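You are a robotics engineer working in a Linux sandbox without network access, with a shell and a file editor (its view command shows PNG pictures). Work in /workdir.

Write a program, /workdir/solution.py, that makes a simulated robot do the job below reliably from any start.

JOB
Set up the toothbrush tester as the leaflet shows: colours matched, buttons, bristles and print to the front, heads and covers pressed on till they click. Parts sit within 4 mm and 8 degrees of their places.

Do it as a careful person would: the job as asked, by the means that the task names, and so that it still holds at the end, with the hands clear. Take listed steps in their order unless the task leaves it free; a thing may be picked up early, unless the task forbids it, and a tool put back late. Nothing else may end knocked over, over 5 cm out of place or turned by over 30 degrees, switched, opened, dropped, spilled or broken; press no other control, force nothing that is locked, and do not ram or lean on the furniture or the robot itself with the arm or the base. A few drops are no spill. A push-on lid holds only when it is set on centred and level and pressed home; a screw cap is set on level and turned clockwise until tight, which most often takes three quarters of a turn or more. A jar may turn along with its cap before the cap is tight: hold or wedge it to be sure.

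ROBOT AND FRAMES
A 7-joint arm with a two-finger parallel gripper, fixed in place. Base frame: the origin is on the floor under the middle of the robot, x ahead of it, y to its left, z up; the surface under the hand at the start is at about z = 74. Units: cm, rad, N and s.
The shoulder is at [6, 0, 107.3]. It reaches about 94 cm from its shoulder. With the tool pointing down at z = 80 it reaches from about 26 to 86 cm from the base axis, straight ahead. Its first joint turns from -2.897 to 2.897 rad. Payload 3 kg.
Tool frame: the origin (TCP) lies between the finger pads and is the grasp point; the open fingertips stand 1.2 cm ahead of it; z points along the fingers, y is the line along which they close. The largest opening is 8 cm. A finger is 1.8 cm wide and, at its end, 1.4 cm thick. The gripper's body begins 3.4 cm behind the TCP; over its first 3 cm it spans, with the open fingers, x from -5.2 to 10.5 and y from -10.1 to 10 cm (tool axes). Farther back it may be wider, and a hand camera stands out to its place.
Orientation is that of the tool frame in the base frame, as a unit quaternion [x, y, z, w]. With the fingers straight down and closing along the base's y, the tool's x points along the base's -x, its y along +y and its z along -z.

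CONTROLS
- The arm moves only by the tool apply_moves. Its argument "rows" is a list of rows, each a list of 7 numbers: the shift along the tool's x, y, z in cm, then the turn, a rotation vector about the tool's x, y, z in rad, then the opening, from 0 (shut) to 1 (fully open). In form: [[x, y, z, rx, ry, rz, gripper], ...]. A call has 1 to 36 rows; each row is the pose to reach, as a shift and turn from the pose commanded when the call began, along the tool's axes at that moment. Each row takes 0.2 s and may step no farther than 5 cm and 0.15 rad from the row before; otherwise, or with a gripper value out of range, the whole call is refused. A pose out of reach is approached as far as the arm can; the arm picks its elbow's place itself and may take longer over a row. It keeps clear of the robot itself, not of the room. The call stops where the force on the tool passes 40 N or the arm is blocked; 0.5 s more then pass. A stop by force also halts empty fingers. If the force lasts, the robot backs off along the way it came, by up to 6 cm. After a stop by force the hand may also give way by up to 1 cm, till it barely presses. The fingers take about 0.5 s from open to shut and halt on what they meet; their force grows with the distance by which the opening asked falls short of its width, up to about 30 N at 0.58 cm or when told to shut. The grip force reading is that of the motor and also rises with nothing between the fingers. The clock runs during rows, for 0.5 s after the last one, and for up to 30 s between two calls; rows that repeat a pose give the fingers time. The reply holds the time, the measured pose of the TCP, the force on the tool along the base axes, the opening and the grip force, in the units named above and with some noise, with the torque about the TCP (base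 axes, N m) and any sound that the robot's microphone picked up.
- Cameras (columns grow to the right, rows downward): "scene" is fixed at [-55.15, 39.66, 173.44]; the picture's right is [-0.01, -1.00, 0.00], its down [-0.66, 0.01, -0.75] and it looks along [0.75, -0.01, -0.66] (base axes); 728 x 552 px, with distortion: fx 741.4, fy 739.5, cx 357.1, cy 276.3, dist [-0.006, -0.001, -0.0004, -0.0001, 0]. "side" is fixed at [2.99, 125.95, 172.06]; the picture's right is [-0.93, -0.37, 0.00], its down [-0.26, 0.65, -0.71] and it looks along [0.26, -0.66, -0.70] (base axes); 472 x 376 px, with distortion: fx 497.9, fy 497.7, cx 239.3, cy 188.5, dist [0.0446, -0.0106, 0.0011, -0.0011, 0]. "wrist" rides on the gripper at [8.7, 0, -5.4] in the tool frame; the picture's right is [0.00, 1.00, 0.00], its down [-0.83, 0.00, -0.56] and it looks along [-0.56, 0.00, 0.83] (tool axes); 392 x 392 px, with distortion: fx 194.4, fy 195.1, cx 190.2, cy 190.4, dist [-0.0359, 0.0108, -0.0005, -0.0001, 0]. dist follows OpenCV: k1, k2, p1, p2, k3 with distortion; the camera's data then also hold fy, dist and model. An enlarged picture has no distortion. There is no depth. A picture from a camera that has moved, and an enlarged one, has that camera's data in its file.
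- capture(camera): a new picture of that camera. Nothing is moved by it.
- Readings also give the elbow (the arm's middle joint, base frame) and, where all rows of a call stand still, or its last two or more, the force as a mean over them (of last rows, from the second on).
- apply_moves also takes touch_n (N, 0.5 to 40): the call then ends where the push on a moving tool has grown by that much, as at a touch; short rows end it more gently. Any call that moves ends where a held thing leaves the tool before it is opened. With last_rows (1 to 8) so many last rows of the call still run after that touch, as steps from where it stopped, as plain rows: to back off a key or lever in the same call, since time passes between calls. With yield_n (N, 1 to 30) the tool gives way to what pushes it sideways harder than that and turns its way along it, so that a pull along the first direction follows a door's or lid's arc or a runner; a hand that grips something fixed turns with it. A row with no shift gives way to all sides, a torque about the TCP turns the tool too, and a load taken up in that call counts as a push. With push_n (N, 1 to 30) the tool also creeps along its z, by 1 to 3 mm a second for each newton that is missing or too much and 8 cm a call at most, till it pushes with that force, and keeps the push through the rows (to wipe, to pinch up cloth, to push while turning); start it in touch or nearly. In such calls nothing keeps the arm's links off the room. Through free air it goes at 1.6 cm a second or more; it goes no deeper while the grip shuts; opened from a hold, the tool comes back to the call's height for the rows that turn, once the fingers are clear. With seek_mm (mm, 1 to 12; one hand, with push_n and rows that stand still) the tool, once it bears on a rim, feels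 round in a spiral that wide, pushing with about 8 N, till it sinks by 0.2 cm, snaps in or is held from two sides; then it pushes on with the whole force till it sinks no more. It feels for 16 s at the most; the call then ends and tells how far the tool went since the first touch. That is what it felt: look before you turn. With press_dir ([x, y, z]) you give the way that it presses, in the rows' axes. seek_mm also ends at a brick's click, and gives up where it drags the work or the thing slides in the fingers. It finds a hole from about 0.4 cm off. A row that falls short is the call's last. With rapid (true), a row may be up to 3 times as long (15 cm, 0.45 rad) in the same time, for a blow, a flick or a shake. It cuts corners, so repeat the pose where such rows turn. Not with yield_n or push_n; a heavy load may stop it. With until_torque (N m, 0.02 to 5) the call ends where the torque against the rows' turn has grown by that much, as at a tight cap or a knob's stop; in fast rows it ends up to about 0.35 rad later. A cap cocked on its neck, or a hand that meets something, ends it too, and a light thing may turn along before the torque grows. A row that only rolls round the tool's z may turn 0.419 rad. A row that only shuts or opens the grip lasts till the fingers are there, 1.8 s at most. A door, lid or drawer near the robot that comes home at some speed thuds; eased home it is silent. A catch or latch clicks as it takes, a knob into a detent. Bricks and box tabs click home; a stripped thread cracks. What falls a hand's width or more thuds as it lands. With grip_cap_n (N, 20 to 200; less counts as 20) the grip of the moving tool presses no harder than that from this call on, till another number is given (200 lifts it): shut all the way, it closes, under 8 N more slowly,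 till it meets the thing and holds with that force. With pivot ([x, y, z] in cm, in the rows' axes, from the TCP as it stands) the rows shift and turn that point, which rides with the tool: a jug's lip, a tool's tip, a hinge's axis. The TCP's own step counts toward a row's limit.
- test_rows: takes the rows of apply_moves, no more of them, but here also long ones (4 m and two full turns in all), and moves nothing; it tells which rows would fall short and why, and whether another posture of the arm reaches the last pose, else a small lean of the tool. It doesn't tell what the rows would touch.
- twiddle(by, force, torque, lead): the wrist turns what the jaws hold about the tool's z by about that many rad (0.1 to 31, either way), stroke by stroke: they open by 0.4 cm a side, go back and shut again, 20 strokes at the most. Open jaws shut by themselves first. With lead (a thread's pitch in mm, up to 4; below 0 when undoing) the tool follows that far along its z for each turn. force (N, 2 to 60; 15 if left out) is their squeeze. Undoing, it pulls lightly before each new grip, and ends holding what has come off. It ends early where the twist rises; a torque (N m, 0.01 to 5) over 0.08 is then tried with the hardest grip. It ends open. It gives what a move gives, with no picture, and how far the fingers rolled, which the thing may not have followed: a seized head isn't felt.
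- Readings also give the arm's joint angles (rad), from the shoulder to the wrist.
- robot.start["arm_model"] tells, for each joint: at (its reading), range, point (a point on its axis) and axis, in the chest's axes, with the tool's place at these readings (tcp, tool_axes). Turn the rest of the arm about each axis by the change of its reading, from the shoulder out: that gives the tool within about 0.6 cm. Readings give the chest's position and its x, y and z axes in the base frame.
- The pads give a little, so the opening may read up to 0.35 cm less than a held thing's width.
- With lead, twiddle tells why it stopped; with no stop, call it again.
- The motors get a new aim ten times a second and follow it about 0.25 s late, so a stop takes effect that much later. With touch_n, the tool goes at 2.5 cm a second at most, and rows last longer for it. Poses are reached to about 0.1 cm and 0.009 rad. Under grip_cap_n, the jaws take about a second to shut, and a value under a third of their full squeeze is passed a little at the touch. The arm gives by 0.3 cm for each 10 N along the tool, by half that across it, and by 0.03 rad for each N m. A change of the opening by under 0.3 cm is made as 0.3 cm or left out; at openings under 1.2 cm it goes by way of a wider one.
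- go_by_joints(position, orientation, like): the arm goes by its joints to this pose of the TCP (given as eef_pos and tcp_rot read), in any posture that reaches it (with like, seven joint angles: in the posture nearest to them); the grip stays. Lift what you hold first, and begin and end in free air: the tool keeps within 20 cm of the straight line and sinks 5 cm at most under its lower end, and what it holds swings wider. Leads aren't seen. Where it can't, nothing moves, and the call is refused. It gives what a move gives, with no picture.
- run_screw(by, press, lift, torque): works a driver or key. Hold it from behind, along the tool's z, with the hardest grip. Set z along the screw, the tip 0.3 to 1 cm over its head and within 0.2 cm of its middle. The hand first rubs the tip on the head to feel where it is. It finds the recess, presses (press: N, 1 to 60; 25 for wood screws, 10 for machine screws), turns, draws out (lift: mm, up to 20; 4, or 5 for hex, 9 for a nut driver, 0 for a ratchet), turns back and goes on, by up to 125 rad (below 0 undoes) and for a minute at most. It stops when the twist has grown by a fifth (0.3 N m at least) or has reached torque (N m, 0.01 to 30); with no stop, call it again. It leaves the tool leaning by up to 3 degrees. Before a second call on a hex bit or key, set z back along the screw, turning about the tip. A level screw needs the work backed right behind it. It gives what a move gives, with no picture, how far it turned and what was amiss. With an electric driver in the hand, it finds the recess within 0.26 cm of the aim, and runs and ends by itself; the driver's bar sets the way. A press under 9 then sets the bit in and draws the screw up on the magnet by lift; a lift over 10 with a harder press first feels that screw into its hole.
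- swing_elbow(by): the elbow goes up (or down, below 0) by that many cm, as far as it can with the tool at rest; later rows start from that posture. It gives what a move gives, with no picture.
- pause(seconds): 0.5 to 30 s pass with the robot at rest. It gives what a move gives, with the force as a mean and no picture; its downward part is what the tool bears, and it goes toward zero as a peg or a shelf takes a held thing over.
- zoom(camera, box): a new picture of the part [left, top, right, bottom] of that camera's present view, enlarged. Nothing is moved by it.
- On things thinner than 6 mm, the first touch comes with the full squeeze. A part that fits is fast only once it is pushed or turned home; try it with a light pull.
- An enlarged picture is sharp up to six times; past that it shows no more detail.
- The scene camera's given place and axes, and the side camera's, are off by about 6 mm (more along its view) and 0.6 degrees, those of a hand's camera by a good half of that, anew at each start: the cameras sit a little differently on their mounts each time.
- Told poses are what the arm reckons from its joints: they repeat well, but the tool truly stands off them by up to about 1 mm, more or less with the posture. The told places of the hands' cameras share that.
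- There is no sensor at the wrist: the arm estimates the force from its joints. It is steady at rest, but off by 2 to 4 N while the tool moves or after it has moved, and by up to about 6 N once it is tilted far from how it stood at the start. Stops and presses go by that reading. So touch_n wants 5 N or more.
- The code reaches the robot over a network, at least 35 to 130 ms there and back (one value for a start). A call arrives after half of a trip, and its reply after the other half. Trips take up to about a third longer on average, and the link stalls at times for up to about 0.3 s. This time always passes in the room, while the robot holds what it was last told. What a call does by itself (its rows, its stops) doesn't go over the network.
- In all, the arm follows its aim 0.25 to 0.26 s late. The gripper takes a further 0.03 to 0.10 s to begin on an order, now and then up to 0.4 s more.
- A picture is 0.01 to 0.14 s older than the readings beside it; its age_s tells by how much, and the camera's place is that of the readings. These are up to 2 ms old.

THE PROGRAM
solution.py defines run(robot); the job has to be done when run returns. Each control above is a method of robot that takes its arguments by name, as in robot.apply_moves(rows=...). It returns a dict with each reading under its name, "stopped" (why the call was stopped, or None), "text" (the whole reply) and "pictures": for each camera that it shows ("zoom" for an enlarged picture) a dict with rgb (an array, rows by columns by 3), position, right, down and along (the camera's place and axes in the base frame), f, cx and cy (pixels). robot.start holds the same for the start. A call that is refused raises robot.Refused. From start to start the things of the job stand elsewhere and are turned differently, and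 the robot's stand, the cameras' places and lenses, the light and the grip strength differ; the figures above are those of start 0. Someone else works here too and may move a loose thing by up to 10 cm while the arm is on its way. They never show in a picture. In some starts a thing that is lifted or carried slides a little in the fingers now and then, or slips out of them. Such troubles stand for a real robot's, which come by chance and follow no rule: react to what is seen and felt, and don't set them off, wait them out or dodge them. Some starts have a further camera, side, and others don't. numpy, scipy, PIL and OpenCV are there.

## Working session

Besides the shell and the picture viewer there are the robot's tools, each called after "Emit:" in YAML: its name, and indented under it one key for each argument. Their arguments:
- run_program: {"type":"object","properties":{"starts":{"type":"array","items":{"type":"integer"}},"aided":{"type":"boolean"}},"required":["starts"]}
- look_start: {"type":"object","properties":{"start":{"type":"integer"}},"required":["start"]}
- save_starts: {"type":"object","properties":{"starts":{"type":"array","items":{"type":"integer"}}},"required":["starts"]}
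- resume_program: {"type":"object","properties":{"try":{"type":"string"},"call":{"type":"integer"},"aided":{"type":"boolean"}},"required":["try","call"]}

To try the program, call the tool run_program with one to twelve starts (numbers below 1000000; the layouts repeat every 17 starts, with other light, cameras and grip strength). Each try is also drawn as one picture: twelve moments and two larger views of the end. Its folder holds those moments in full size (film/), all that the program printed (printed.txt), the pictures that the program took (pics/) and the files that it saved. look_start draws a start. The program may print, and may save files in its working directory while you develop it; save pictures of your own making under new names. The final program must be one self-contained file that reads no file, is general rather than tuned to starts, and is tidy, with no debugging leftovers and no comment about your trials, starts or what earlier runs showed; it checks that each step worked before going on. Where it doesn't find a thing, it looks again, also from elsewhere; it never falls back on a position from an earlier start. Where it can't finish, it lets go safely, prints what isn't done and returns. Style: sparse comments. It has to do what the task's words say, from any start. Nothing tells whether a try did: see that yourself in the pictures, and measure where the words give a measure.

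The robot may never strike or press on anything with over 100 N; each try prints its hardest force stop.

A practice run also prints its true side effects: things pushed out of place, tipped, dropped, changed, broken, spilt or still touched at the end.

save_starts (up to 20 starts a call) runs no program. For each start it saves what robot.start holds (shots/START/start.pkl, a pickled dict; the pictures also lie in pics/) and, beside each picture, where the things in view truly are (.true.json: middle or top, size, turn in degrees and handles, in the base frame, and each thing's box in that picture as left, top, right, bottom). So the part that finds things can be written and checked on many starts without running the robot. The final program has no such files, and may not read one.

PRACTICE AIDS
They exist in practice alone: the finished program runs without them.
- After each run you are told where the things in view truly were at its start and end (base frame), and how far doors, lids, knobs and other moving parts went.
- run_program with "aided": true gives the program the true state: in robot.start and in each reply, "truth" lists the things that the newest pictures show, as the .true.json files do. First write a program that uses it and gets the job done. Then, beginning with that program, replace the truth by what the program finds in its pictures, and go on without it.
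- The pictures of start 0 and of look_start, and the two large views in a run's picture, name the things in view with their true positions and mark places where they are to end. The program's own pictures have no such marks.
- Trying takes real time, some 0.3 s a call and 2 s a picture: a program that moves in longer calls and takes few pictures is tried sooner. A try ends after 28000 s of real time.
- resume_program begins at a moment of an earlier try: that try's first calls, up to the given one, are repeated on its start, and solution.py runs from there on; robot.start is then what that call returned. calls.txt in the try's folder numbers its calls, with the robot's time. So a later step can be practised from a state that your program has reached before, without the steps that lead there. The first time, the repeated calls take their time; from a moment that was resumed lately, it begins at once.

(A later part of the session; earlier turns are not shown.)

```bash
cd /workdir; cat src/2_*.py src/3_*.py
```

```text
# ---------------------------------------------------------------- the things

@dataclass
class Shape:
    solids: list            # convex pieces as (vertices, ink); ink None is the thing's own colour
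    marks: tuple = ()       # flat marks as (vertices, ink, outward normal)

    def __post_init__(self):
        self.vertices = np.vstack([v for v, _ in self.solids])
        self.skin = np.vstack([skin(v) for v, _ in self.solids])
        self.planes = [np.unique(ConvexHull(v).equations.round(4), axis=0) for v, _ in self.solids]


def skin(vertices, step=0.9):
    """Points all over the surface of a convex piece."""
    points = []
    for a, b, c in vertices[ConvexHull(vertices).simplices]:
        n = int(max(norm(a - b), norm(b - c), norm(c - a)) / step) + 1
        i, j = np.triu_indices(n + 1)
        points.append(a + np.outer(j / n, b - a) + np.outer(i / n, c - b))
    points = np.vstack(points)
    points = points[np.argsort(-norm(points - vertices.mean(0)))]
    return points[np.unique(np.round(points / (0.6 * step)), axis=0, return_index=True)[1]]


POCKETS = (-7.8, 0.0, 7.8)
SOCKETS = {"handle": (-6.2, 0, 6.2), "head": (-5.5, 0, 5.5)}
ROUND = ("handle", "head")
SHAPES = {
    "plinth": Shape([(slab(12.49, 5.98, 0.3, 3), None)],
                    [(slab(10.05, 0.17, 2.93, 2.93) + (0, 4.6, 0), "black", Z)]
                    + [(slab(2.08, 2.48, 2.96, 2.96) + (u, -1.2, 0), "black", Z) for u in POCKETS]
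                    + [(rounded(2.64, 0.76, 0.7, -6)[:, [0, 2, 1]] + (u, 0, 1.64), "white", -Y) for u in POCKETS]),
    "cradle": Shape([(np.vstack([rounded(2.0 - cut, 2.4 - cut, 0.22 - cut, z) for cut, z in
                                 ((0.1, 0), (0, 0.17), (0, 2.02), (0.09, 2.13), (0.2, 2.2))]), None),
                     (np.vstack([slab(0.5, 0.3, 2.2, 3.1), slab(0.4, 0.2, 3.1, 3.2)]), None)]),
    "handle": Shape([(lathe((0, 1.3), (0.2, 1.35), (6.7, 1.35), (12.4, 1.145), (13.0, 0.79)), None),
                     (lathe((13.0, 0.19), (14.66, 0.19), (14.8, 0.1)), "steel")],
                    [(disc(9.5, (-1.26, 0.52)), "white", -Y)]
                    + [(disc(z, (-1.37, 0.135)), "white", -Y) for z in (5.78, 6.58, 7.38)]),
    "head": Shape([(lathe((0, 0.72), (1.14, 0.72), (1.99, 0.66), (3.59, 0.4)), None),
                   (lathe((3.59, 0.4), (5.9, 0.28)), None),
                   (disc(6.3, (0.3, 0.61), (-0.3, 0.61)), None),
                   (disc(6.3, (-0.3, 0.56), (-0.89, 0.56)), "bristle")],
                  [(disc(6.3, (-0.91, 0.31)), "sky", -Y)]),
    "cover": Shape([(np.vstack([rounded(half, half, r, z) for half, r, z in
                                ((0.95, 0.46, 0), (0.95, 0.46, 1.75), (0.86, 0.39, 1.95), (0.65, 0.28, 2.1))]), None)],
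                   [(box((-0.4, 0.4), (-0.95,), (z - 0.075, z + 0.075)) @ side.T, "black", side @ -Y)
                    for side in (turn(k * np.pi / 2 * Z) for k in range(4)) for z in (0.8, 1.3)]),
    "card": Shape([(slab(10, 0.15, 0, 14), None)]),
    "handle holder": Shape([(slab(9.5, 3, 0, 3.4), None)]),
    "head holder": Shape([(slab(8.5, 2.5, 0, 1.2), None)]
                         + [(lathe((1.2, 0.18), (2.6, 0.18)) + u * X, "steel") for u in SOCKETS["head"]]),
    "poster holder": Shape([(slab(11.25, 3, 0, 2.6), None)]),
    "leaflet": Shape([(np.array([[x, y, z] for x in (-21, 21) for y, z in ((0, 0), (0.4, 0), (14.1, 26.5), (14.5, 26.3))]),
                       None)]),
}


def finger_pieces(opening):
    """The fingers' outline in the tool frame."""
    h = opening / 2
    pad = box((-0.95, 0.95), (h - 0.05, h + 1.45), (-1.1, 1.25))
    shank = np.vstack([box((-1.0, 1.0), (h + 0.5, h + 1.6), (-0.2,)), box((-1.3, 1.3), (h + 0.6, h + 2.9), (-3.6,))])
    return [piece * (1, side, 1) for piece in (pad, shank) for side in (-1, 1)]


@dataclass(eq=False)
class Thing:
    kind: str
    ink: str
    T: np.ndarray = None
    base: "Thing" = None    # what it belongs on
    seat: tuple = None      # its place there
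    done: bool = False
    clicked: bool = False
    fallen: bool = False    # it may lie any way up
    refuted: tuple = ()     # places where a close look did not find it
    shunned: tuple = ()     # grasps that came to nothing
    tries: int = 0
    shape: Shape = None

    def __post_init__(self):
        self.shape = self.shape or SHAPES[self.kind]

    @property
    def name(self):
        return f"{self.ink} {self.kind}" if self.ink in COLOURS else self.kind

    def points(self, T=None):
        return apply(self.T if T is None else T, self.shape.vertices)

    def middle(self, T=None):
        points = self.points(T)
        return (points.min(0) + points.max(0)) / 2

    @property
    def size(self):
        return np.ptp(self.shape.vertices, axis=0).max()

    def resting(self, R):
        """The pose with these axes in which the thing touches the table at the origin."""
        return pose((0, 0, TABLE - (self.shape.vertices @ R[2]).min()), R)

    def pieces(self):
        return [apply(self.T, vertices) for vertices, _ in self.shape.solids]

    def hides(self, eye, points):
        """Which of the points lie behind this thing, seen from the eye."""
        eye, points = apply(inverse(self.T), eye), apply(inverse(self.T), points)
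        hidden = np.zeros(len(points), bool)
        for planes in self.shape.planes:
            start, end = planes[:, :3] @ eye + planes[:, 3] - 0.12, points @ planes[:, :3].T + planes[:, 3] - 0.12
            t = start / np.where(abs(start - end) < 1e-9, 1e-9, start - end)
            enter, leave = np.where(start > 0, t, 0).max(1), np.where((start <= 0) & (end > 0), t, 1).min(1)
            hidden |= (enter < leave) & ~((start > 0) & (end > 0)).any(1)
        return hidden

# ---------------------------------------------------------------- pictures

CAMERA = pose((8.67, 0, -5.34), turn(-0.5971 * Y) @ turn(np.pi / 2 * Z))
INKS = {
    "teal": (-1, 0.8, 0.2), "pink": (1, -1, 0), "blue": (-0.5, -0.5, 1), "sky": (-1, 0, 1),
    "black": (-0.33, -0.33, -0.33), "grey": (-0.33, -0.33, -0.33), "white": (0.4, 0.4, 0.2),
}


class View:
    """A picture, with its camera's pose and what of the hand is in the way."""

    def __init__(self, picture, camera, blinds=()):
        self.rgb = np.asarray(picture["rgb"])[..., :3].astype(np.float32)
        self.smooth = cv2.GaussianBlur(self.rgb, (0, 0), 0.9)
        self.f, self.centre = picture["f"], np.array([picture["cx"], picture["cy"]])
        self.camera = camera
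        self.size = np.array(self.rgb.shape[1::-1])
        self.blind = self.draw(blinds, grow=2 + int(self.f / 150))

    def project(self, points):
        q = (points - self.camera[:3, 3]) @ self.camera[:3, :3]
        return self.centre + self.f * q[..., :2] / np.maximum(q[..., 2:], 0.3)

    def on_level(self, pixels, z):
        pixels = np.asarray(pixels, float)
        rays = np.concatenate([(pixels - self.centre) / self.f, np.ones_like(pixels[..., :1])], -1) @ self.camera[:3, :3].T
        return self.camera[:3, 3] + rays * (z - self.camera[2, 3]) / np.minimum(rays[..., 2:], -1e-3)

    def draw(self, pieces, grow=0):
        mask = np.zeros(self.rgb.shape[:2], np.uint8)
        for piece in pieces:
            corners = np.clip(self.project(piece), -1e4, 1e4) * 16
            cv2.fillConvexPoly(mask, cv2.convexHull(corners.astype(np.int32)), 1, shift=4)
        if grow:
            mask = cv2.dilate(mask, cv2.getStructuringElement(cv2.MORPH_ELLIPSE, (2 * grow + 1,) * 2))
        return mask > 0

    def sample(self, pixels, image=None):
        pixels = np.asarray(pixels, np.float32).reshape(-1, *np.shape(pixels)[-2:])
        return cv2.remap(self.smooth if image is None else image, pixels, None, cv2.INTER_CUBIC,
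                         borderMode=cv2.BORDER_REPLICATE)

    def shows(self, pixels, border=3):
        inside = ((pixels >= border) & (pixels < self.size - border)).all(-1)
        col, row = np.clip(pixels, 0, self.size - 1).astype(int).T
        return inside & ~self.blind[row, col]

    def scale(self, point):
        return self.f / ((point - self.camera[:3, 3]) @ self.camera[:3, 2])


def rim(view, vertices, T, step):
    """Points along the outline of a convex piece, their outward normals in the picture, and that outline."""
    pixels = view.project(apply(T, vertices))
    a = cv2.convexHull(pixels.astype(np.float32), returnPoints=False)[:, 0]
    b = np.roll(a, -1)
    run = pixels[b] - pixels[a]
    length = np.maximum(norm(run), 1e-6)
    normals = np.c_[run[:, 1], -run[:, 0]] / length[:, None]
    normals *= np.sign(((pixels[a] - pixels[a].mean(0)) * normals).sum())
    n = int(np.clip(length.sum() / step, 8, 400))
    # A board that is seen edge-on shows its place only by its two ends, so these count for more.
    edge_on = len(vertices) == 8 and cv2.contourArea(pixels[a].astype(np.float32)) < 0.02 * length.sum() ** 2
    tips = edge_on & (length > 2) & (length < 0.04 * length.sum())
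    length = np.where(tips, 0.2 * length.sum(), length)
    ends = np.cumsum(length)
    along = (np.arange(n) + 0.5) * ends[-1] / n
    k = np.searchsorted(ends, along)
    t = 1 - (ends[k] - along) / length[k]
    t = np.where(tips[k], 0.35 + 0.3 * t, t)[:, None]
    return vertices[a[k]] * (1 - t) + vertices[b[k]] * t, normals[k], (pixels[a], normals)


def outline(view, thing, T, others=(), step=5):
    """The edges of a thing that the view should show, as (points in the thing's frame, normals, ink)."""
    rims = [rim(view, vertices, T, step) for vertices, _ in thing.shape.solids]
    edges = []
    for i, ((points, normals, _), (_, ink)) in enumerate(zip(rims, thing.shape.solids)):
        pixels = view.project(apply(T, points))
        keep = view.shows(pixels)
        for j, (_, _, (corners, sides)) in enumerate(rims):
            if j != i:
                keep &= ((pixels + 1.5 * normals) @ sides.T - (corners * sides).sum(1)).max(1) > 0.5
        edges.append((points[keep], normals[keep], ink or thing.ink))
    for vertices, ink, normal in thing.shape.marks:
        if angle(T[:3, :3] @ normal, view.camera[:3, 3] - apply(T, vertices.mean(0))) < 1.25:
            points, normals, _ = rim(view, vertices, T, step * 0.6)
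            keep = view.shows(view.project(apply(T, points)))
            edges.append((points[keep], normals[keep], ink))
    for other in others:
        seen = [~other.hides(view.camera[:3, 3], apply(T, points)) for points, _, _ in edges]
        edges = [(points[keep], normals[keep], ink) for (points, normals, ink), keep in zip(edges, seen)]
    return [edge for edge in edges if len(edge[0])]


def in_front(view, thing, T, others):
    """Those of the other things that may hide some of this one."""
    pixels = view.project(thing.points(T))
    low, high = pixels.min(0) - 15, pixels.max(0) + 15
    spans = [(other, view.project(other.points())) for other in others if other is not thing]
    return [other for other, span in spans if (span.max(0) > low).all() and (span.min(0) < high).all()]


def find_edges(view, pixels, normals, ink, reach):
    """Searches along each normal for the edge of a patch of that ink; gives its offset and how clear it is."""
    offsets = np.arange(-np.ceil(reach) - 3, np.ceil(reach) + 3.1, 0.5)
    spots = pixels[:, None] + normals[:, None] * offsets[:, None]
    side = 1.3 * normals[:, None, ::-1] * (1, -1)
    profile = (view.sample(spots) + view.sample(spots + side) + view.sample(spots - side)) / 3
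    slope = np.gradient(profile, axis=1) * 2
    steep = norm(slope) / np.sqrt(3)
    fall = np.maximum(-slope @ np.array(INKS.get(ink, (0, 0, 0))), 0.35 * steep)
    level = profile.mean(2) + 15
    score = np.sqrt(fall / level) * np.exp(-0.5 * (offsets / (0.8 * reach + 0.5)) ** 2)
    score[:, :6] = score[:, -6:] = 0
    rows = np.arange(len(pixels))[:, None]
    near = score.argmax(1)[:, None].clip(4, len(offsets) - 5) + np.arange(-3, 4)
    best = near[rows, steep[rows, near].argmax(1)[:, None]]
    a, b, c = (steep[rows, best + k][:, 0] for k in (-1, 0, 1))
    offset = offsets[best[:, 0]] + 0.5 * np.clip(0.5 * (a - c) / np.minimum(a - 2 * b + c, -1e-6), -1, 1)
    clear = np.clip((fall / level)[rows, near].max(1) / 0.012 - 0.5, 0, 1) * (b >= np.maximum(a, c))
    return offset, clear


def matches(view, thing, T, reach, others=()):
    """Pairs the thing's outline with edges in the picture: points, normals, found pixels and weights."""
    found = []
    for points, normals, ink in outline(view, thing, T, others):
        pixels = view.project(apply(T, points))
        offset, clear = find_edges(view, pixels, normals, ink, reach)
        found.append((points, normals, pixels + normals * offset[:, None], clear))
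    if not found:
        return np.zeros((0, 3)), np.zeros((0, 2)), np.zeros((0, 2)), np.zeros(0)
    return tuple(np.concatenate(part) for part in zip(*found))


@dataclass
class Fit:
    T: np.ndarray
    met: int        # points of the outline that lie on an edge in the pictures
    missed: int

    @property
    def share(self):
        return self.met / max(self.met + self.missed, 25)


def fit(views, thing, T, slack, reach, others=(), frame=None):
    """Fits the thing's outline to the views, from pose T. slack is how far it may be off along and about the
    axes of frame (by default the room's axes at its middle), and reach how far its edges may be."""
    frame = pose(thing.middle(T)) if frame is None else frame
    local = inverse(frame) @ T
    scales = [max(view.scale(thing.middle(T)), 0) for view in views]
    prior = 1 / np.append(np.maximum(slack, 1e-5), 0.2 + 0.01 * min(scales)) ** 2
    screens = [in_front(view, thing, T, others) for view in views]
    x = np.zeros(7)
    for share in (1, 1, 0.6, 0.35, 0.2, 0.1, 0, 0):
        spans = [np.clip(share * reach * scale, 2 + 0.03 * scale, 70) for scale in scales]
        pairs = [matches(view, thing, T, span, screen) for view, span, screen in zip(views, spans, screens)]
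        for _ in range(4):
            H, g, met = np.diag(prior), -prior * x, []
            for view, span, scale, (points, normals, found, clear) in zip(views, spans, scales, pairs):
                world = apply(T, points)
                pixels = view.project(world)
                miss = ((found - pixels) * normals).sum(1) - x[6]
                depth = (world - view.camera[:3, 3]) @ view.camera[:3, 2]
                pull = np.c_[view.f * normals, -((pixels - view.centre) * normals).sum(1)] / depth[:, None]
                pull = pull @ view.camera[:3, :3].T @ frame[:3, :3]
                J = np.c_[pull, np.cross(apply(inverse(frame), world) - x[:3], pull), np.ones(len(miss))]
                weight = 0.25 * clear / (1 + (miss / (0.35 * span)) ** 2) ** 2 / max(1, 0.2 * span) ** 2
                H += J.T @ (J * weight[:, None])
                g += J.T @ (miss * weight)
                met.append((clear > 0.3) & (abs(miss) < 1.0 + 0.012 * scale))
            x += np.linalg.solve(H, g)
            T = frame @ pose(x[:3], turn(x[3:6])) @ local
    met = np.concatenate(met)
    return Fit(T, int(met.sum()), int((~met).sum()))


def fit_held(view, part, tool, grip, opening, others, far=False):
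    """Fits a part between the fingers; it counts as having slid only if that agrees clearly better."""
    fingers = Thing("fingers", "grey", tool, shape=Shape([(piece, None) for piece in finger_pieces(opening)]))
    settings = dict(others=[*others, fingers], frame=tool)
    if part.kind == "card":
        return fit([view], part, tool @ grip, (0.1, 0.05, 0.1, 0.01, 0.005, 0.01), 0.3, **settings)
    spin = 0.03 if part.kind in ROUND else 0.005
    still = fit([view], part, tool @ grip, (0.04, 0.04, 0.04, 0.005, 0.005, spin), 0.1, **settings)
    slides = [(0, 0)]
    if far:
        slides = [(swing, drop) for swing in np.linspace(-0.6, 0.6, 7) for drop in np.arange(-0.7, 3.6, 0.7)]
    elif still.share < 0.85:
        slides = [(swing, drop) for swing in (0, -0.2, 0.2) for drop in (0, 0.5, 1.0)]
    starts = [shifted(tool @ pose(R=turn(swing * Y)) @ grip, -drop * Z) for swing, drop in slides]
    slid = best_fit([view], part, starts, (0.4, 0.05, 0.4, 0.01, 0.1, 3 * spin), 0.4, **settings)
    return slid if slid.share > still.share + 0.05 else still


def best_fit(views, thing, starts, *settings, **options):
    fits = [fit(views, thing, T, *settings, **options) for T in starts]
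    return max(fits, key=lambda found: (thing.points(found.T)[:, 2].min() > TABLE - 0.4, found.met - found.missed))
```

```bash
cd /workdir; cat src/4_*.py src/5_*.py src/6_*.py
```

```text
# ---------------------------------------------------------------- finding things

# Bounds of brightness, log(red / green) and log(blue / green), all relative to the table.
TONES = {
    "teal": ((0.15, 1.4), (-9, -0.45), (-0.1, 0.32)),
    "pink": ((0.35, 2.0), (0.22, 9), (0.05, 0.4)),
    "blue": ((0.15, 1.0), (-9, 0.0), (0.36, 9)),
    "sky": ((0.6, 2.0), (-0.7, -0.09), (0.08, 0.45)),
    "white": ((1.2, 9), (-0.11, 0.09), (-0.07, 0.16)),
    "black": ((-9, 0.43), (-0.3, 0.2), (-0.03, 0.3)),
    "grey": ((0.15, 0.7), (-0.22, 0.12), (0.04, 0.28)),
    "table": ((0.62, 1.35), (-0.12, 0.12), (-0.1, 0.11)),
}


@lru_cache(200)
def ink_map(view, ink, local=False):
    """How well each pixel agrees with an ink, from 0 to 1."""
    colour = view.smooth / np.median(view.smooth[~view.blind], 0)
    log, bright = np.log(colour + 0.03), colour.mean(2)
    if local:
        around = cv2.medianBlur(np.clip(bright[::4, ::4] * 100, 0, 255).astype(np.uint8), 15)
        bright = bright / np.clip(cv2.resize(around, view.size) / 100, 0.92, 1.25)
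    tones = bright, log[..., 0] - log[..., 1], log[..., 2] - log[..., 1]
    return np.prod([np.clip(np.minimum(tone - low, high - tone) / soft + 0.5, 0, 1)
                    for tone, (low, high), soft in zip(tones, TONES[ink], (0.16, 0.1, 0.08))], 0)


def probes(thing, rest):
    """Points that show the thing's ink from above, and points just round it, for a thing at that pose."""
    if thing.kind in ("leaflet", "card"):
        half, low, high, lean = (21, 1, 26.5, 0.53) if thing.kind == "leaflet" else (10, 5, 14, 0)
        board = rest @ pose(R=np.c_[X, Y, Z + lean * Y])
        across, up = np.linspace(1 - half, half - 1, 8), np.linspace(low, high - 1, 5)
        around = box((-half - 2, half + 2), (0,), up), box(across[::2], (0,), (-2, high + 2))
        return apply(board, box(across, (0,), up)), apply(board, np.vstack(around))
    body = thing.shape.solids[0][0] if thing.kind == "cradle" else np.vstack([v for v, ink in thing.shape.solids if not ink])
    middle, half = (body.max(0) + body.min(0)) / 2, np.ptp(body, axis=0) / 2
    counts = np.clip(half + 0.25, 1, 6).astype(int)
    steps = [np.linspace(-1, 1, n) * max(0.55 * h, h - 0.9) * (n > 1) for h, n in zip(half, counts)]
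    inner, body = apply(rest, box(*steps) + middle), apply(rest, body)
    top = body[:, 2].max()
    inner[:, 2] += (top - inner[:, 2]) * (0.6 if top < TABLE + 4 else 0.15)
    corners = cv2.boxPoints(cv2.minAreaRect(body[:, :2].astype(np.float32)))
    outer = []
    for a, b in zip(corners, np.roll(corners, 1, 0)):
        away = unit((a + b) / 2 - corners.mean(0)) * (0.8 + 0.3 * min(top - TABLE, 3))
        outer += [(*(a + t * (b - a) + away), inner[:, 2].mean()) for t in (0.15, 0.5, 0.85)]
    return inner, np.array(outer)


def patch(centre, radius, step):
    span = np.arange(-radius, radius + 0.01, step)
    return box(centre[0] + span, centre[1] + span, (0,))


def search(views, thing, rests, spots, others):
    """Tries the thing at all spots, resting in each of the given ways; gives the best pose and its score."""
    known = [(other, piece) for other in others for piece in other.pieces()]
    alike = [piece for other, piece in known if other.kind == "leaflet" or other.ink == thing.ink
             or (thing.ink == "black" and other.ink == "grey" and other.kind != thing.kind + " holder")]
    inks, rings = [], []
    for view in views:
        ink = ring = np.where(view.draw(alike, grow=3), 0.15, ink_map(view, thing.ink, thing.kind == "cradle"))
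        if thing.kind in ("cradle", "cover"):
            ring = np.maximum(ink, (1 - ink_map(view, "table")) * ~view.draw([piece for _, piece in known], grow=3))
        inks.append(np.dstack([ink * ~view.blind, ~view.blind]).astype(np.float32))
        rings.append(np.dstack([ring * ~view.blind, ~view.blind]).astype(np.float32))

    def inked(places, points, images):
        total = 0
        for view, image in zip(views, images):
            pixels = view.project(places[:, None] + points).astype(np.float32)
            total += np.vstack([cv2.remap(image, part, None, cv2.INTER_LINEAR).mean(1)
                                for part in np.array_split(pixels, len(pixels) // 30000 + 1)])
        return total[:, 0] / (total[:, 1] + 0.2 * (min(len(views), 5) - total[:, 1]).clip(0))

    level = probes(thing, rests[0])[0].mean(0) * Z
    spots = spots[inked(spots, level[None], [cv2.dilate(image, np.ones((13, 13))) for image in inks]) > 0.3]
    for refuted in thing.refuted:
        spots = spots[norm(spots[:, :2] - refuted[:2]) > 1.5]
    best = None, 0.0
    for rest in rests if len(spots) else ():
        inner, outer = probes(thing, rest)
        places = spots - inner.mean(0) * (1, 1, 0)
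        score = inked(places, inner, inks) - inked(places, outer, rings)
        if score.max() > best[1]:
            ties = places[(score > score.max() - 0.03) & (norm(places - places[score.argmax()]) < 3)]
            best = shifted(rest, ties.mean(0)), score.max()
    return best


# ---------------------------------------------------------------- what stands where

STORED = {"handle": 0.6, "head": 1.2, "card": 0.4}      # height of a part's foot in its holder
FLAT = (1.5, 1.5, 0, 0, 0, 0.2)
TIPS = {                                                # turns from upright in which a fallen part may rest
    "cradle": [0 * X, 1.57 * X, 1.57 * Y, 2.7 * X, 2.6 * Y],
    "handle": [tip * X for tip in (0, 1.57, 1.3, 1.85, 0.9)],
    "head": [tip * X for tip in (0, 1.57, 1.3, 1.85)],
    "cover": [0 * X, 1.57 * X, np.pi * X],
    "card": [tip * X for tip in (0, 1.57, -1.57, 1.3, -1.3, 0.6, -0.6)],
}


def likenesses(thing, T):
    """The turns of a thing about its own axis that look much alike."""
    count, period = {"cradle": (2, np.pi), "cover": (2, np.pi / 2), "handle": (8, 2 * np.pi),
                     "head": (8, 2 * np.pi)}.get(thing.kind, (1, 0))
    return [T @ standing(0, 0, 0, k * period / count) for k in range(count)]


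class Table:
    """The things of the job, and where they were last seen."""

    def __init__(self):
        self.plinth, self.leaflet = Thing("plinth", "blue"), Thing("leaflet", "white")
        self.holders = {kind: Thing(name + " holder", "grey")
                        for kind, name in (("handle", "handle"), ("head", "head"), ("card", "poster"))}
        self.parts = [Thing("cradle", "white") for _ in POCKETS]
        self.parts += [Thing(kind, ink) for kind in ("handle", "head", "cover") for ink in COLOURS]
        self.parts.append(Thing("card", "sky"))
        self.views = []

    def known(self, *but):
        things = self.plinth, self.leaflet, *self.holders.values(), *self.parts
        return [thing for thing in things if thing.T is not None and thing not in but]

    def raised(self, spots):
        """The spots, lifted onto the plinth or a holder where they lie over one."""
        spots = spots.copy()
        for stand in self.known(self.leaflet, *self.parts):
            top = stand.shape.solids[0][0].max(0)
            spots[(abs(apply(inverse(stand.T), spots))[:, :2] < top[:2]).all(1), 2] = top[2]
        return spots

    def seek(self, views, thing, centre, radius):
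        """Looks for an upright thing round a centre; notes its pose if it is there."""
        large = np.ptp(thing.shape.vertices[:, 0]) > 10
        count = 22 if large else 8 if thing.kind == "cradle" else 1
        yaws = np.arctan2(centre[1], centre[0]) - np.pi / 2 + wrap(np.arange(count) * np.pi / count, np.pi)
        rests = [standing(0, 0, TABLE + STORED.get(thing.kind, 0), yaw) for yaw in yaws]
        T, score = search(views, thing, rests, patch(centre, radius, 1.0 if large else 0.45), self.known(thing))
        thing.T = None
        if score > (0.6 if thing.kind == "cover" else 0.33):
            starts = [T] if thing.kind in ROUND else likenesses(thing, T)
            slack = FLAT[:5] + (0 if thing.kind in ROUND else 0.2,)
            found = best_fit(views, thing, starts, slack, 3 if large else 0.7, self.known())
            thing.T = found.T if found.share > 0.45 else None if large else T
        return thing.T is not None

    def seek_stored(self, views, part):
        """Looks for a part in the sockets of its holder."""
        holder = self.holders[part.kind]
        if holder.T is None:
            return False
        sockets = apply(holder.T, box(SOCKETS[part.kind], (0,), (0,))) * (1, 1, 0)
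        rest = pose((0, 0, TABLE + STORED[part.kind]), holder.T[:3, :3])
        T, score = search(views, part, [rest], np.vstack([patch(s, 0.3, 0.15) for s in sockets]), self.known(part))
        part.T = shifted(rest, sockets[norm(sockets - T[:3, 3]).argmin()]) if score > 0.2 else None
        return part.T is not None

    def guesses(self, views, part, spots):
        """For each way that a fallen part may rest, the pose that its colour suggests; the likeliest first."""
        found = []
        for tip in TIPS[part.kind]:
            rests = [part.resting(turn(yaw * Z) @ turn(tip)) for yaw in np.arange(24) * np.pi / 12]
            lifted = self.raised(spots)
            found.append(search(views, part, rests, np.vstack([spots, lifted[lifted[:, 2] > 0]]), self.known(part)))
        return [T for T, score in sorted(found, key=lambda guess: -guess[1]) if score > 0.3]

    def settle(self, views, part):
        """Measures the whole pose of a fallen part in close views; tells whether it is there."""
        starts, pivot = [part.T], pose(part.shape.vertices.mean(0))
        for T in self.guesses(views, part, patch(part.middle(), 3, 0.3)):
            if part.kind in ROUND:
                ends = [T] if T[2, 2] > 0.9 else [T, T @ pivot @ pose(R=turn(np.pi * Y)) @ inverse(pivot)]
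                starts += [like for end in ends for like in likenesses(part, end)[::2]]
            else:
                middle = pose(part.middle(T))
                yaws = np.arange(8) * np.pi / 4 if part.kind != "card" else (0, np.pi)
                starts += [middle @ standing(0, 0, 0, yaw) @ inverse(middle) @ T for yaw in yaws]
        reach = 0.6 + 0.06 * part.size
        found = best_fit(views, part, starts, (1, 1, 0.5, 0.1, 0.1, 0.3), reach, self.known())
        found = best_fit(views, part, likenesses(part, found.T), (0.5, 0.5, 0.5, 0.2, 0.2, 0.2), 0.4, self.known())
        if found.share > 0.55:
            part.T = found.T
        return found.share > 0.55

    def tell_front(self, views, card):
        """Turns the card's pose so that the dark band at the foot of its print is in front."""
        view = max(views, key=lambda view: abs(unit(apply(inverse(card.T), view.camera[:3, 3]))[1]))
        reds = []
        for z in (3.0, 7.0):
            points = apply(card.T, box(np.arange(-9, 9.1, 0.5), (0,), (z,)))
            free = ~np.any([other.hides(view.camera[:3, 3], points) for other in self.known(card)], 0)
            reds.append(np.median(view.sample(view.project(points[free if free.any() else ~free]))[..., 0]))
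        if (reds[0] < 0.6 * reds[1]) != (apply(inverse(card.T), view.camera[:3, 3])[1] < 0):
            card.T = card.T @ standing(0, 0, 0, np.pi)

    def take_stock(self, views, held=None):
        """Finds the leaflet, the holders and the loose parts; gives the parts that it could not find."""
        self.views, centre = views, self.plinth.T[:3, 3]
        loose = [part for part in self.parts if not part.done and part is not held]
        for part in loose:
            part.T = None
        self.follow(views, self.leaflet, centre, 60)
        for kind in ("card", "handle", "head", "cradle", "cover"):
            parts = sorted((part for part in loose if part.kind == kind and not part.fallen),
                           key=lambda part: part.ink != "pink")
            holder = self.holders.get(kind)
            if holder and parts and self.seek(views, parts[0], centre, 65):
                self.follow(views, holder, parts[0].T[:3, 3], 8)
            elif holder and holder.T is not None:
                self.follow(views, holder, holder.T[:3, 3], 14)
            for part in parts:
                if kind not in ROUND or not self.seek_stored(views, part):
                    self.seek(views, part, centre, 65)
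        for part in loose:
            if part.fallen:
                part.T = next(iter(self.guesses(views, part, patch(centre, 65, 0.6))), None)
        return [part for part in loose if part.T is None]

    def follow(self, views, thing, centre, radius):
        """Looks for a large thing unless it is seen where it was. It keeps its pose if it is not found."""
        before = thing.T
        if before is None or fit(views, thing, before, (0.2, 0.2, 0, 0, 0, 0.01), 0.3, self.known()).share < 0.6:
            if not self.seek(views, thing, centre, radius):
                thing.T = before

    def bare(self, points):
        """Whether the last wide pictures show the bare table at all these points."""
        seen = np.zeros(len(points))
        for view in self.views:
            pixels = view.project(points)
            seen = np.maximum(seen, view.sample(pixels, ink_map(view, "table"))[0] * view.shows(pixels))
        return seen > 0.6

    def bears(self, part, T):
        """Whether the table reaches under the whole of the part, were it at T."""
        points = part.points(T)
        corners = cv2.boxPoints(cv2.minAreaRect(points[:, :2].astype(np.float32)))
        return self.bare(np.c_[corners, np.full(4, TABLE)]).all()

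    def read_labels(self, view):
        """Gives each part its place, by the colours of the labels on the plinth's front."""
        spots = [view.project(apply(self.plinth.T, box(u + np.linspace(-1.5, 1.5, 7), (-6,), (1.3, 1.5, 1.7))))
                 for u in POCKETS]
        labels = np.log([np.median(view.sample(pixels)[0], 0) + 3 for pixels in spots])
        redness = labels[:, 0] - labels[:, 1]
        teal, black, pink = np.argsort(redness)
        if min(redness[pink] - redness[black], redness[black] - redness[teal]) < 0.2:
            return False
        for k, pocket in enumerate((teal, pink, black)):
            cradle, handle, head, cover = self.parts[k:12:3]
            cradle.base, cradle.seat = self.plinth, (POCKETS[pocket], -1.2, 2.3)
            handle.base, handle.seat = cradle, (0, 0, 2.2)
            head.base, head.seat = handle, (0, 0, 13.0)
            cover.base, cover.seat = head, (0, -0.3, 5.1)
        self.parts[-1].base, self.parts[-1].seat = self.plinth, (0, 4.6, 1.2)
        return True

# ---------------------------------------------------------------- the arm

# Places from the wrist's centre, along the sixth axis and towards the elbow, and the arm's radius there.
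LIMBS = np.array([(0, 0, 5), (4, 0, 5.3), (8, 0, 5.3), (9, 7, 3.5), (8.5, 13, 3.5), (5, 18, 5), (0, 22, 6), (0, 30, 7)])


class Arm:
    """Moves the tool, keeps track of where it is and was told to be, and models the arm's reach."""

    def __init__(self, robot):
        self.robot = robot
        self.sounds = []
        self.read(robot.start)
        self.aim = self.at.copy()
        self.width = min(self.opening, 8.0)
        model = robot.start["arm_model"]
        chest = pose(robot.start["chest position"], np.array(robot.start["chest axes"]).T)
        self.zero, self.limits = np.array(model["at"]), np.array(model["range"])
        self.pivots = apply(chest, model["point"])
        self.axes = np.array([unit(chest[:3, :3] @ axis) for axis in model["axis"]])
        self.tool = chest @ pose(model["tcp"], Rotation.from_matrix(np.array(model["tool_axes"]).T).as_matrix())

    def read(self, reply):
        self.at = pose(reply["eef_pos"], Rotation.from_quat(reply["tcp_rot"]).as_matrix())
        self.joints = np.array(reply["joint angles"])
        self.opening, self.force = reply["opening"], np.array(reply["force"])
        if reply.get("heard"):
            self.sounds.append(str(reply["heard"]))
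        return reply.get("stopped")

    def chain(self, q):
        T, pivots, axes = np.eye(4), np.empty((7, 3)), np.empty((7, 3))
        for i in range(7):
            pivots[i], axes[i] = apply(T, self.pivots[i]), T[:3, :3] @ self.axes[i]
            R = turn(self.axes[i] * (q[i] - self.zero[i]))
            T = T @ pose(self.pivots[i] - R @ self.pivots[i], R)
        return T @ self.tool, pivots, axes

    def limbs(self, q):
        """Balls that fill the wrist and the forearm, as their centres and radii."""
        _, pivots, axes = self.chain(q)
        back = axes[4] * np.sign(axes[4] @ (pivots[3] - pivots[5]))
        return pivots[5] + LIMBS[:, :2] @ np.array([axes[5], back]), LIMBS[:, 2]

    def bearing(self, T):
        d = T[:3, 3] - self.pivots[0]
        return np.arctan2(d[1], d[0])

    def roll(self, T):
        """About what the last joint reads at this pose."""
        middle = self.limits[6].mean()
        return middle + wrap(self.bearing(T) + np.pi - split_twist(T)[1] - middle)

    def solve(self, T):
        """Joint angles, elbow up, that reach the pose with some room to spare; None if there are none."""
        q = np.array([self.bearing(T), 0.3, 0, 1.9, 0, 0.9, self.roll(T)])
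        low, high = self.limits[:, 0] + 0.08, self.limits[:, 1] - 0.08
        low[3], high[3] = 0.56, self.limits[3, 1] - 0.02
        for _ in range(40):
            tool, pivots, axes = self.chain(q)
            error = np.r_[(T[:3, 3] - tool[:3, 3]) / 40, cv2.Rodrigues(T[:3, :3] @ tool[:3, :3].T)[0][:, 0]]
            if norm(error) < 2e-3:
                return q
            J = np.vstack([np.cross(axes, tool[:3, 3] - pivots).T / 40, axes.T]) * (1, 1, 0, 1, 1, 1, 1)
            step = J.T @ np.linalg.solve(J @ J.T + 1e-3 * np.eye(6), error)
            q = np.clip(q + step / max(1, norm(step) / 0.5), low, high)
        return None

    def line(self, A, B, step=4.0, ease=False):
        """Poses from A to B; the tool turns the way round that the last joint allows."""
        (swing_a, yaw_a), (swing_b, yaw_b) = split_twist(A), split_twist(B)
        spin, sweep = wrap(yaw_b - yaw_a), self.bearing(B) - self.bearing(A)
        if abs(spin - sweep) > 0.4:
            spin = sweep - self.roll(B) + self.roll(A)
        rows = max(norm(B[:3, 3] - A[:3, 3]) / step, (abs(spin) + norm(swing_b - swing_a)) / 0.13)
        n = max(1, int(np.ceil(rows * (1.3 if ease else 1))))
        ts = np.arange(1, n + 1) / n
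        if ease:
            ts = ts - 0.28 * np.sin(2 * np.pi * ts) / (2 * np.pi)
        return [pose(A[:3, 3] + t * (B[:3, 3] - A[:3, 3]),
                     turn(swing_a + t * (swing_b - swing_a)) @ down(yaw_a + t * spin)) for t in ts]

    def follow(self, poses, **options):
        """Runs the tool through the poses; tells whether it got through without a stop."""
        for i in range(0, len(poses), 36):
            steps = [inverse(self.aim) @ T for T in poses[i:i + 36]]
            turns = [rotvec(step) for step in steps]
            for k in range(1, len(turns)):
                if norm(turns[k] - turns[k - 1]) > 3:
                    turns[k] = turns[k] - 2 * np.pi * unit(turns[k])
            rows = [[*map(float, step[:3, 3]), *map(float, w), self.width / 8] for step, w in zip(steps, turns)]
            stopped = self.read(self.robot.apply_moves(rows=rows, **options))
            self.aim = pose(poses[i:i + 36][-1][:3, 3], turn(rotvec(poses[i:i + 36][-1])))
            if stopped:
                same_axes = norm(rotvec(inverse(self.at) @ self.aim)) < 0.015 and "measured" not in stopped
                self.aim = pose(self.at[:3, 3], (self.aim if same_axes else self.at)[:3, :3])
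                return False
        return True

    def through(self, stations, step=3.6):
        """Free moves along straight lines, to rest at the last station."""
        poses = [self.aim]
        for T in stations:
            poses += self.line(poses[-1], T, step, ease=True)
        arrived = self.follow(poses[1:] + poses[-1:])
        off = inverse(self.at) @ self.aim
        if norm(off[:3, 3]) > 0.35 or norm(rotvec(off)) > 0.02:
            self.aim = self.at.copy()
        off = inverse(self.at) @ stations[-1]
        return arrived and norm(off[:3, 3]) < 0.8 and norm(rotvec(off)) < 0.04

    def by_joints(self, T, like):
        stopped = self.read(self.robot.go_by_joints(position=T[:3, 3].tolist(), like=like.tolist(),
                                                    orientation=Rotation.from_matrix(T[:3, :3]).as_quat().tolist()))
        self.aim = self.at.copy() if stopped else T
        return not stopped

    def raise_elbow(self):
        """Brings the elbow, which drifts as the tool travels, back up to where the model has it."""
        start, goal = self.joints, self.solve(self.aim)
        if goal is None or abs(goal - start)[6] > 2:
            return True
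        count = int(abs(goal - start).max() / 0.4 + 0.7)
        return all(self.by_joints(self.aim, start + (goal - start) * (k + 1) / count) for k in range(count))

    def shift(self, d, step=1.0, **options):
        return self.follow(self.line(self.aim, shifted(self.aim, d), step) + [shifted(self.aim, d)], **options)

    def trim(self, T, step=0.8, **options):
        """A short move that takes the measured pose, rather than the commanded one, to T."""
        target = pose(self.aim[:3, 3] + T[:3, 3] - self.at[:3, 3], T[:3, :3] @ self.at[:3, :3].T @ self.aim[:3, :3])
        return self.follow(self.line(self.aim, target, step) + [target], **options)

    def downward(self):
        return [float(v) for v in -self.aim[2, :3]]

    def jaws(self, width, rows=3, **options):
        self.width = float(np.clip(width, 0, 8))
        self.follow([self.aim] * rows, **options)


class Eye:
    """The wrist camera."""

    def __init__(self, arm):
        self.arm = arm
        self.mount = CAMERA.copy()
        self.lens = arm.robot.capture(camera="wrist")["pictures"]["wrist"]

    def zoom(self, frame, held=False):
        picture = self.arm.robot.zoom(camera="wrist", box=[int(v) for v in frame])["pictures"]["zoom"]
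        axes = np.stack([picture["right"], picture["down"], picture["along"]], 1)
        tool = pose(self.arm.at[:3, 3], Rotation.from_matrix(axes @ CAMERA[:3, :3].T).as_matrix())
        hand = [box((-3, 2.0), (-10, 10), (-5, -3.4))] + ([] if held else finger_pieces(self.arm.opening))
        view = View(picture, tool @ self.mount, [apply(tool, piece) for piece in hand])
        view.tool = tool
        return view

    def wide(self, load=()):
        view = self.zoom((0, 0, *self.lens["rgb"].shape[1::-1]))
        view.blind |= view.draw(load, grow=6)
        return view

    def shoot(self, points, margin=0.5, held=False):
        """An enlarged picture that just takes in these points."""
        q = apply(inverse(self.arm.at @ self.mount), points)
        depth = np.maximum(q[:, 2:], 1)
        pixels = self.lens["f"] * q[:, :2] / depth + (self.lens["cx"], self.lens["cy"])
        size = np.array(self.lens["rgb"].shape[1::-1])
        low, high = np.clip(pixels.min(0), 0, size), np.clip(pixels.max(0), 0, size)
        half = np.clip((high - low).max() / 2 + 3 + margin * self.lens["f"] / depth.mean(), size.max() / 12, size.min() / 2)
        middle = np.clip((low + high) / 2, half, size - half)
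        return self.zoom((*(middle - half), *(middle + half)), held)

    def station(self, target, yaw, elevation, distance):
        """The tool pose from which the camera sees the target a little above the fingers."""
        R = down(yaw, elevation - 1.13)
        sight = np.array([np.cos(yaw) * np.cos(elevation), np.sin(yaw) * np.cos(elevation), np.sin(elevation)])
        return pose(target + distance * sight - R @ CAMERA[:3, 3], R)

    def calibrate(self, views, plinth):
        """Finds how the camera really sits on the hand, and the plinth's pose, from views of the plinth's top."""
        start = plinth.T

        def place(x):
            for view in views:
                view.camera = view.tool @ CAMERA @ pose(x[:3], turn(x[3:6]))
            return start @ standing(*x[6:10])

        def misses(x):
            T = place(x)
            edges = [(((found - view.project(apply(T, points))) * normals).sum(1) - x[10]) * clear
                     for view, (points, normals, found, clear) in zip(views, pairs)]
            return np.concatenate(edges + [x[:3] / 0.5, x[3:6] / 0.01, x[10:] / 0.3])

        x = np.zeros(11)
        for reach in (20, 14, 9, 5, 3, 2):
            pairs = [matches(view, plinth, place(x), reach) for view in views]
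            result = optimize.least_squares(misses, x, loss="cauchy", f_scale=reach / 4,
                                            x_scale=[1] * 3 + [0.03] * 3 + [1] * 3 + [0.05, 10])
            x = result.x
        plinth.T = place(x)
        self.mount = CAMERA @ pose(x[:3], turn(x[3:6]))
        return np.median(abs(result.fun[result.fun != 0]))
```

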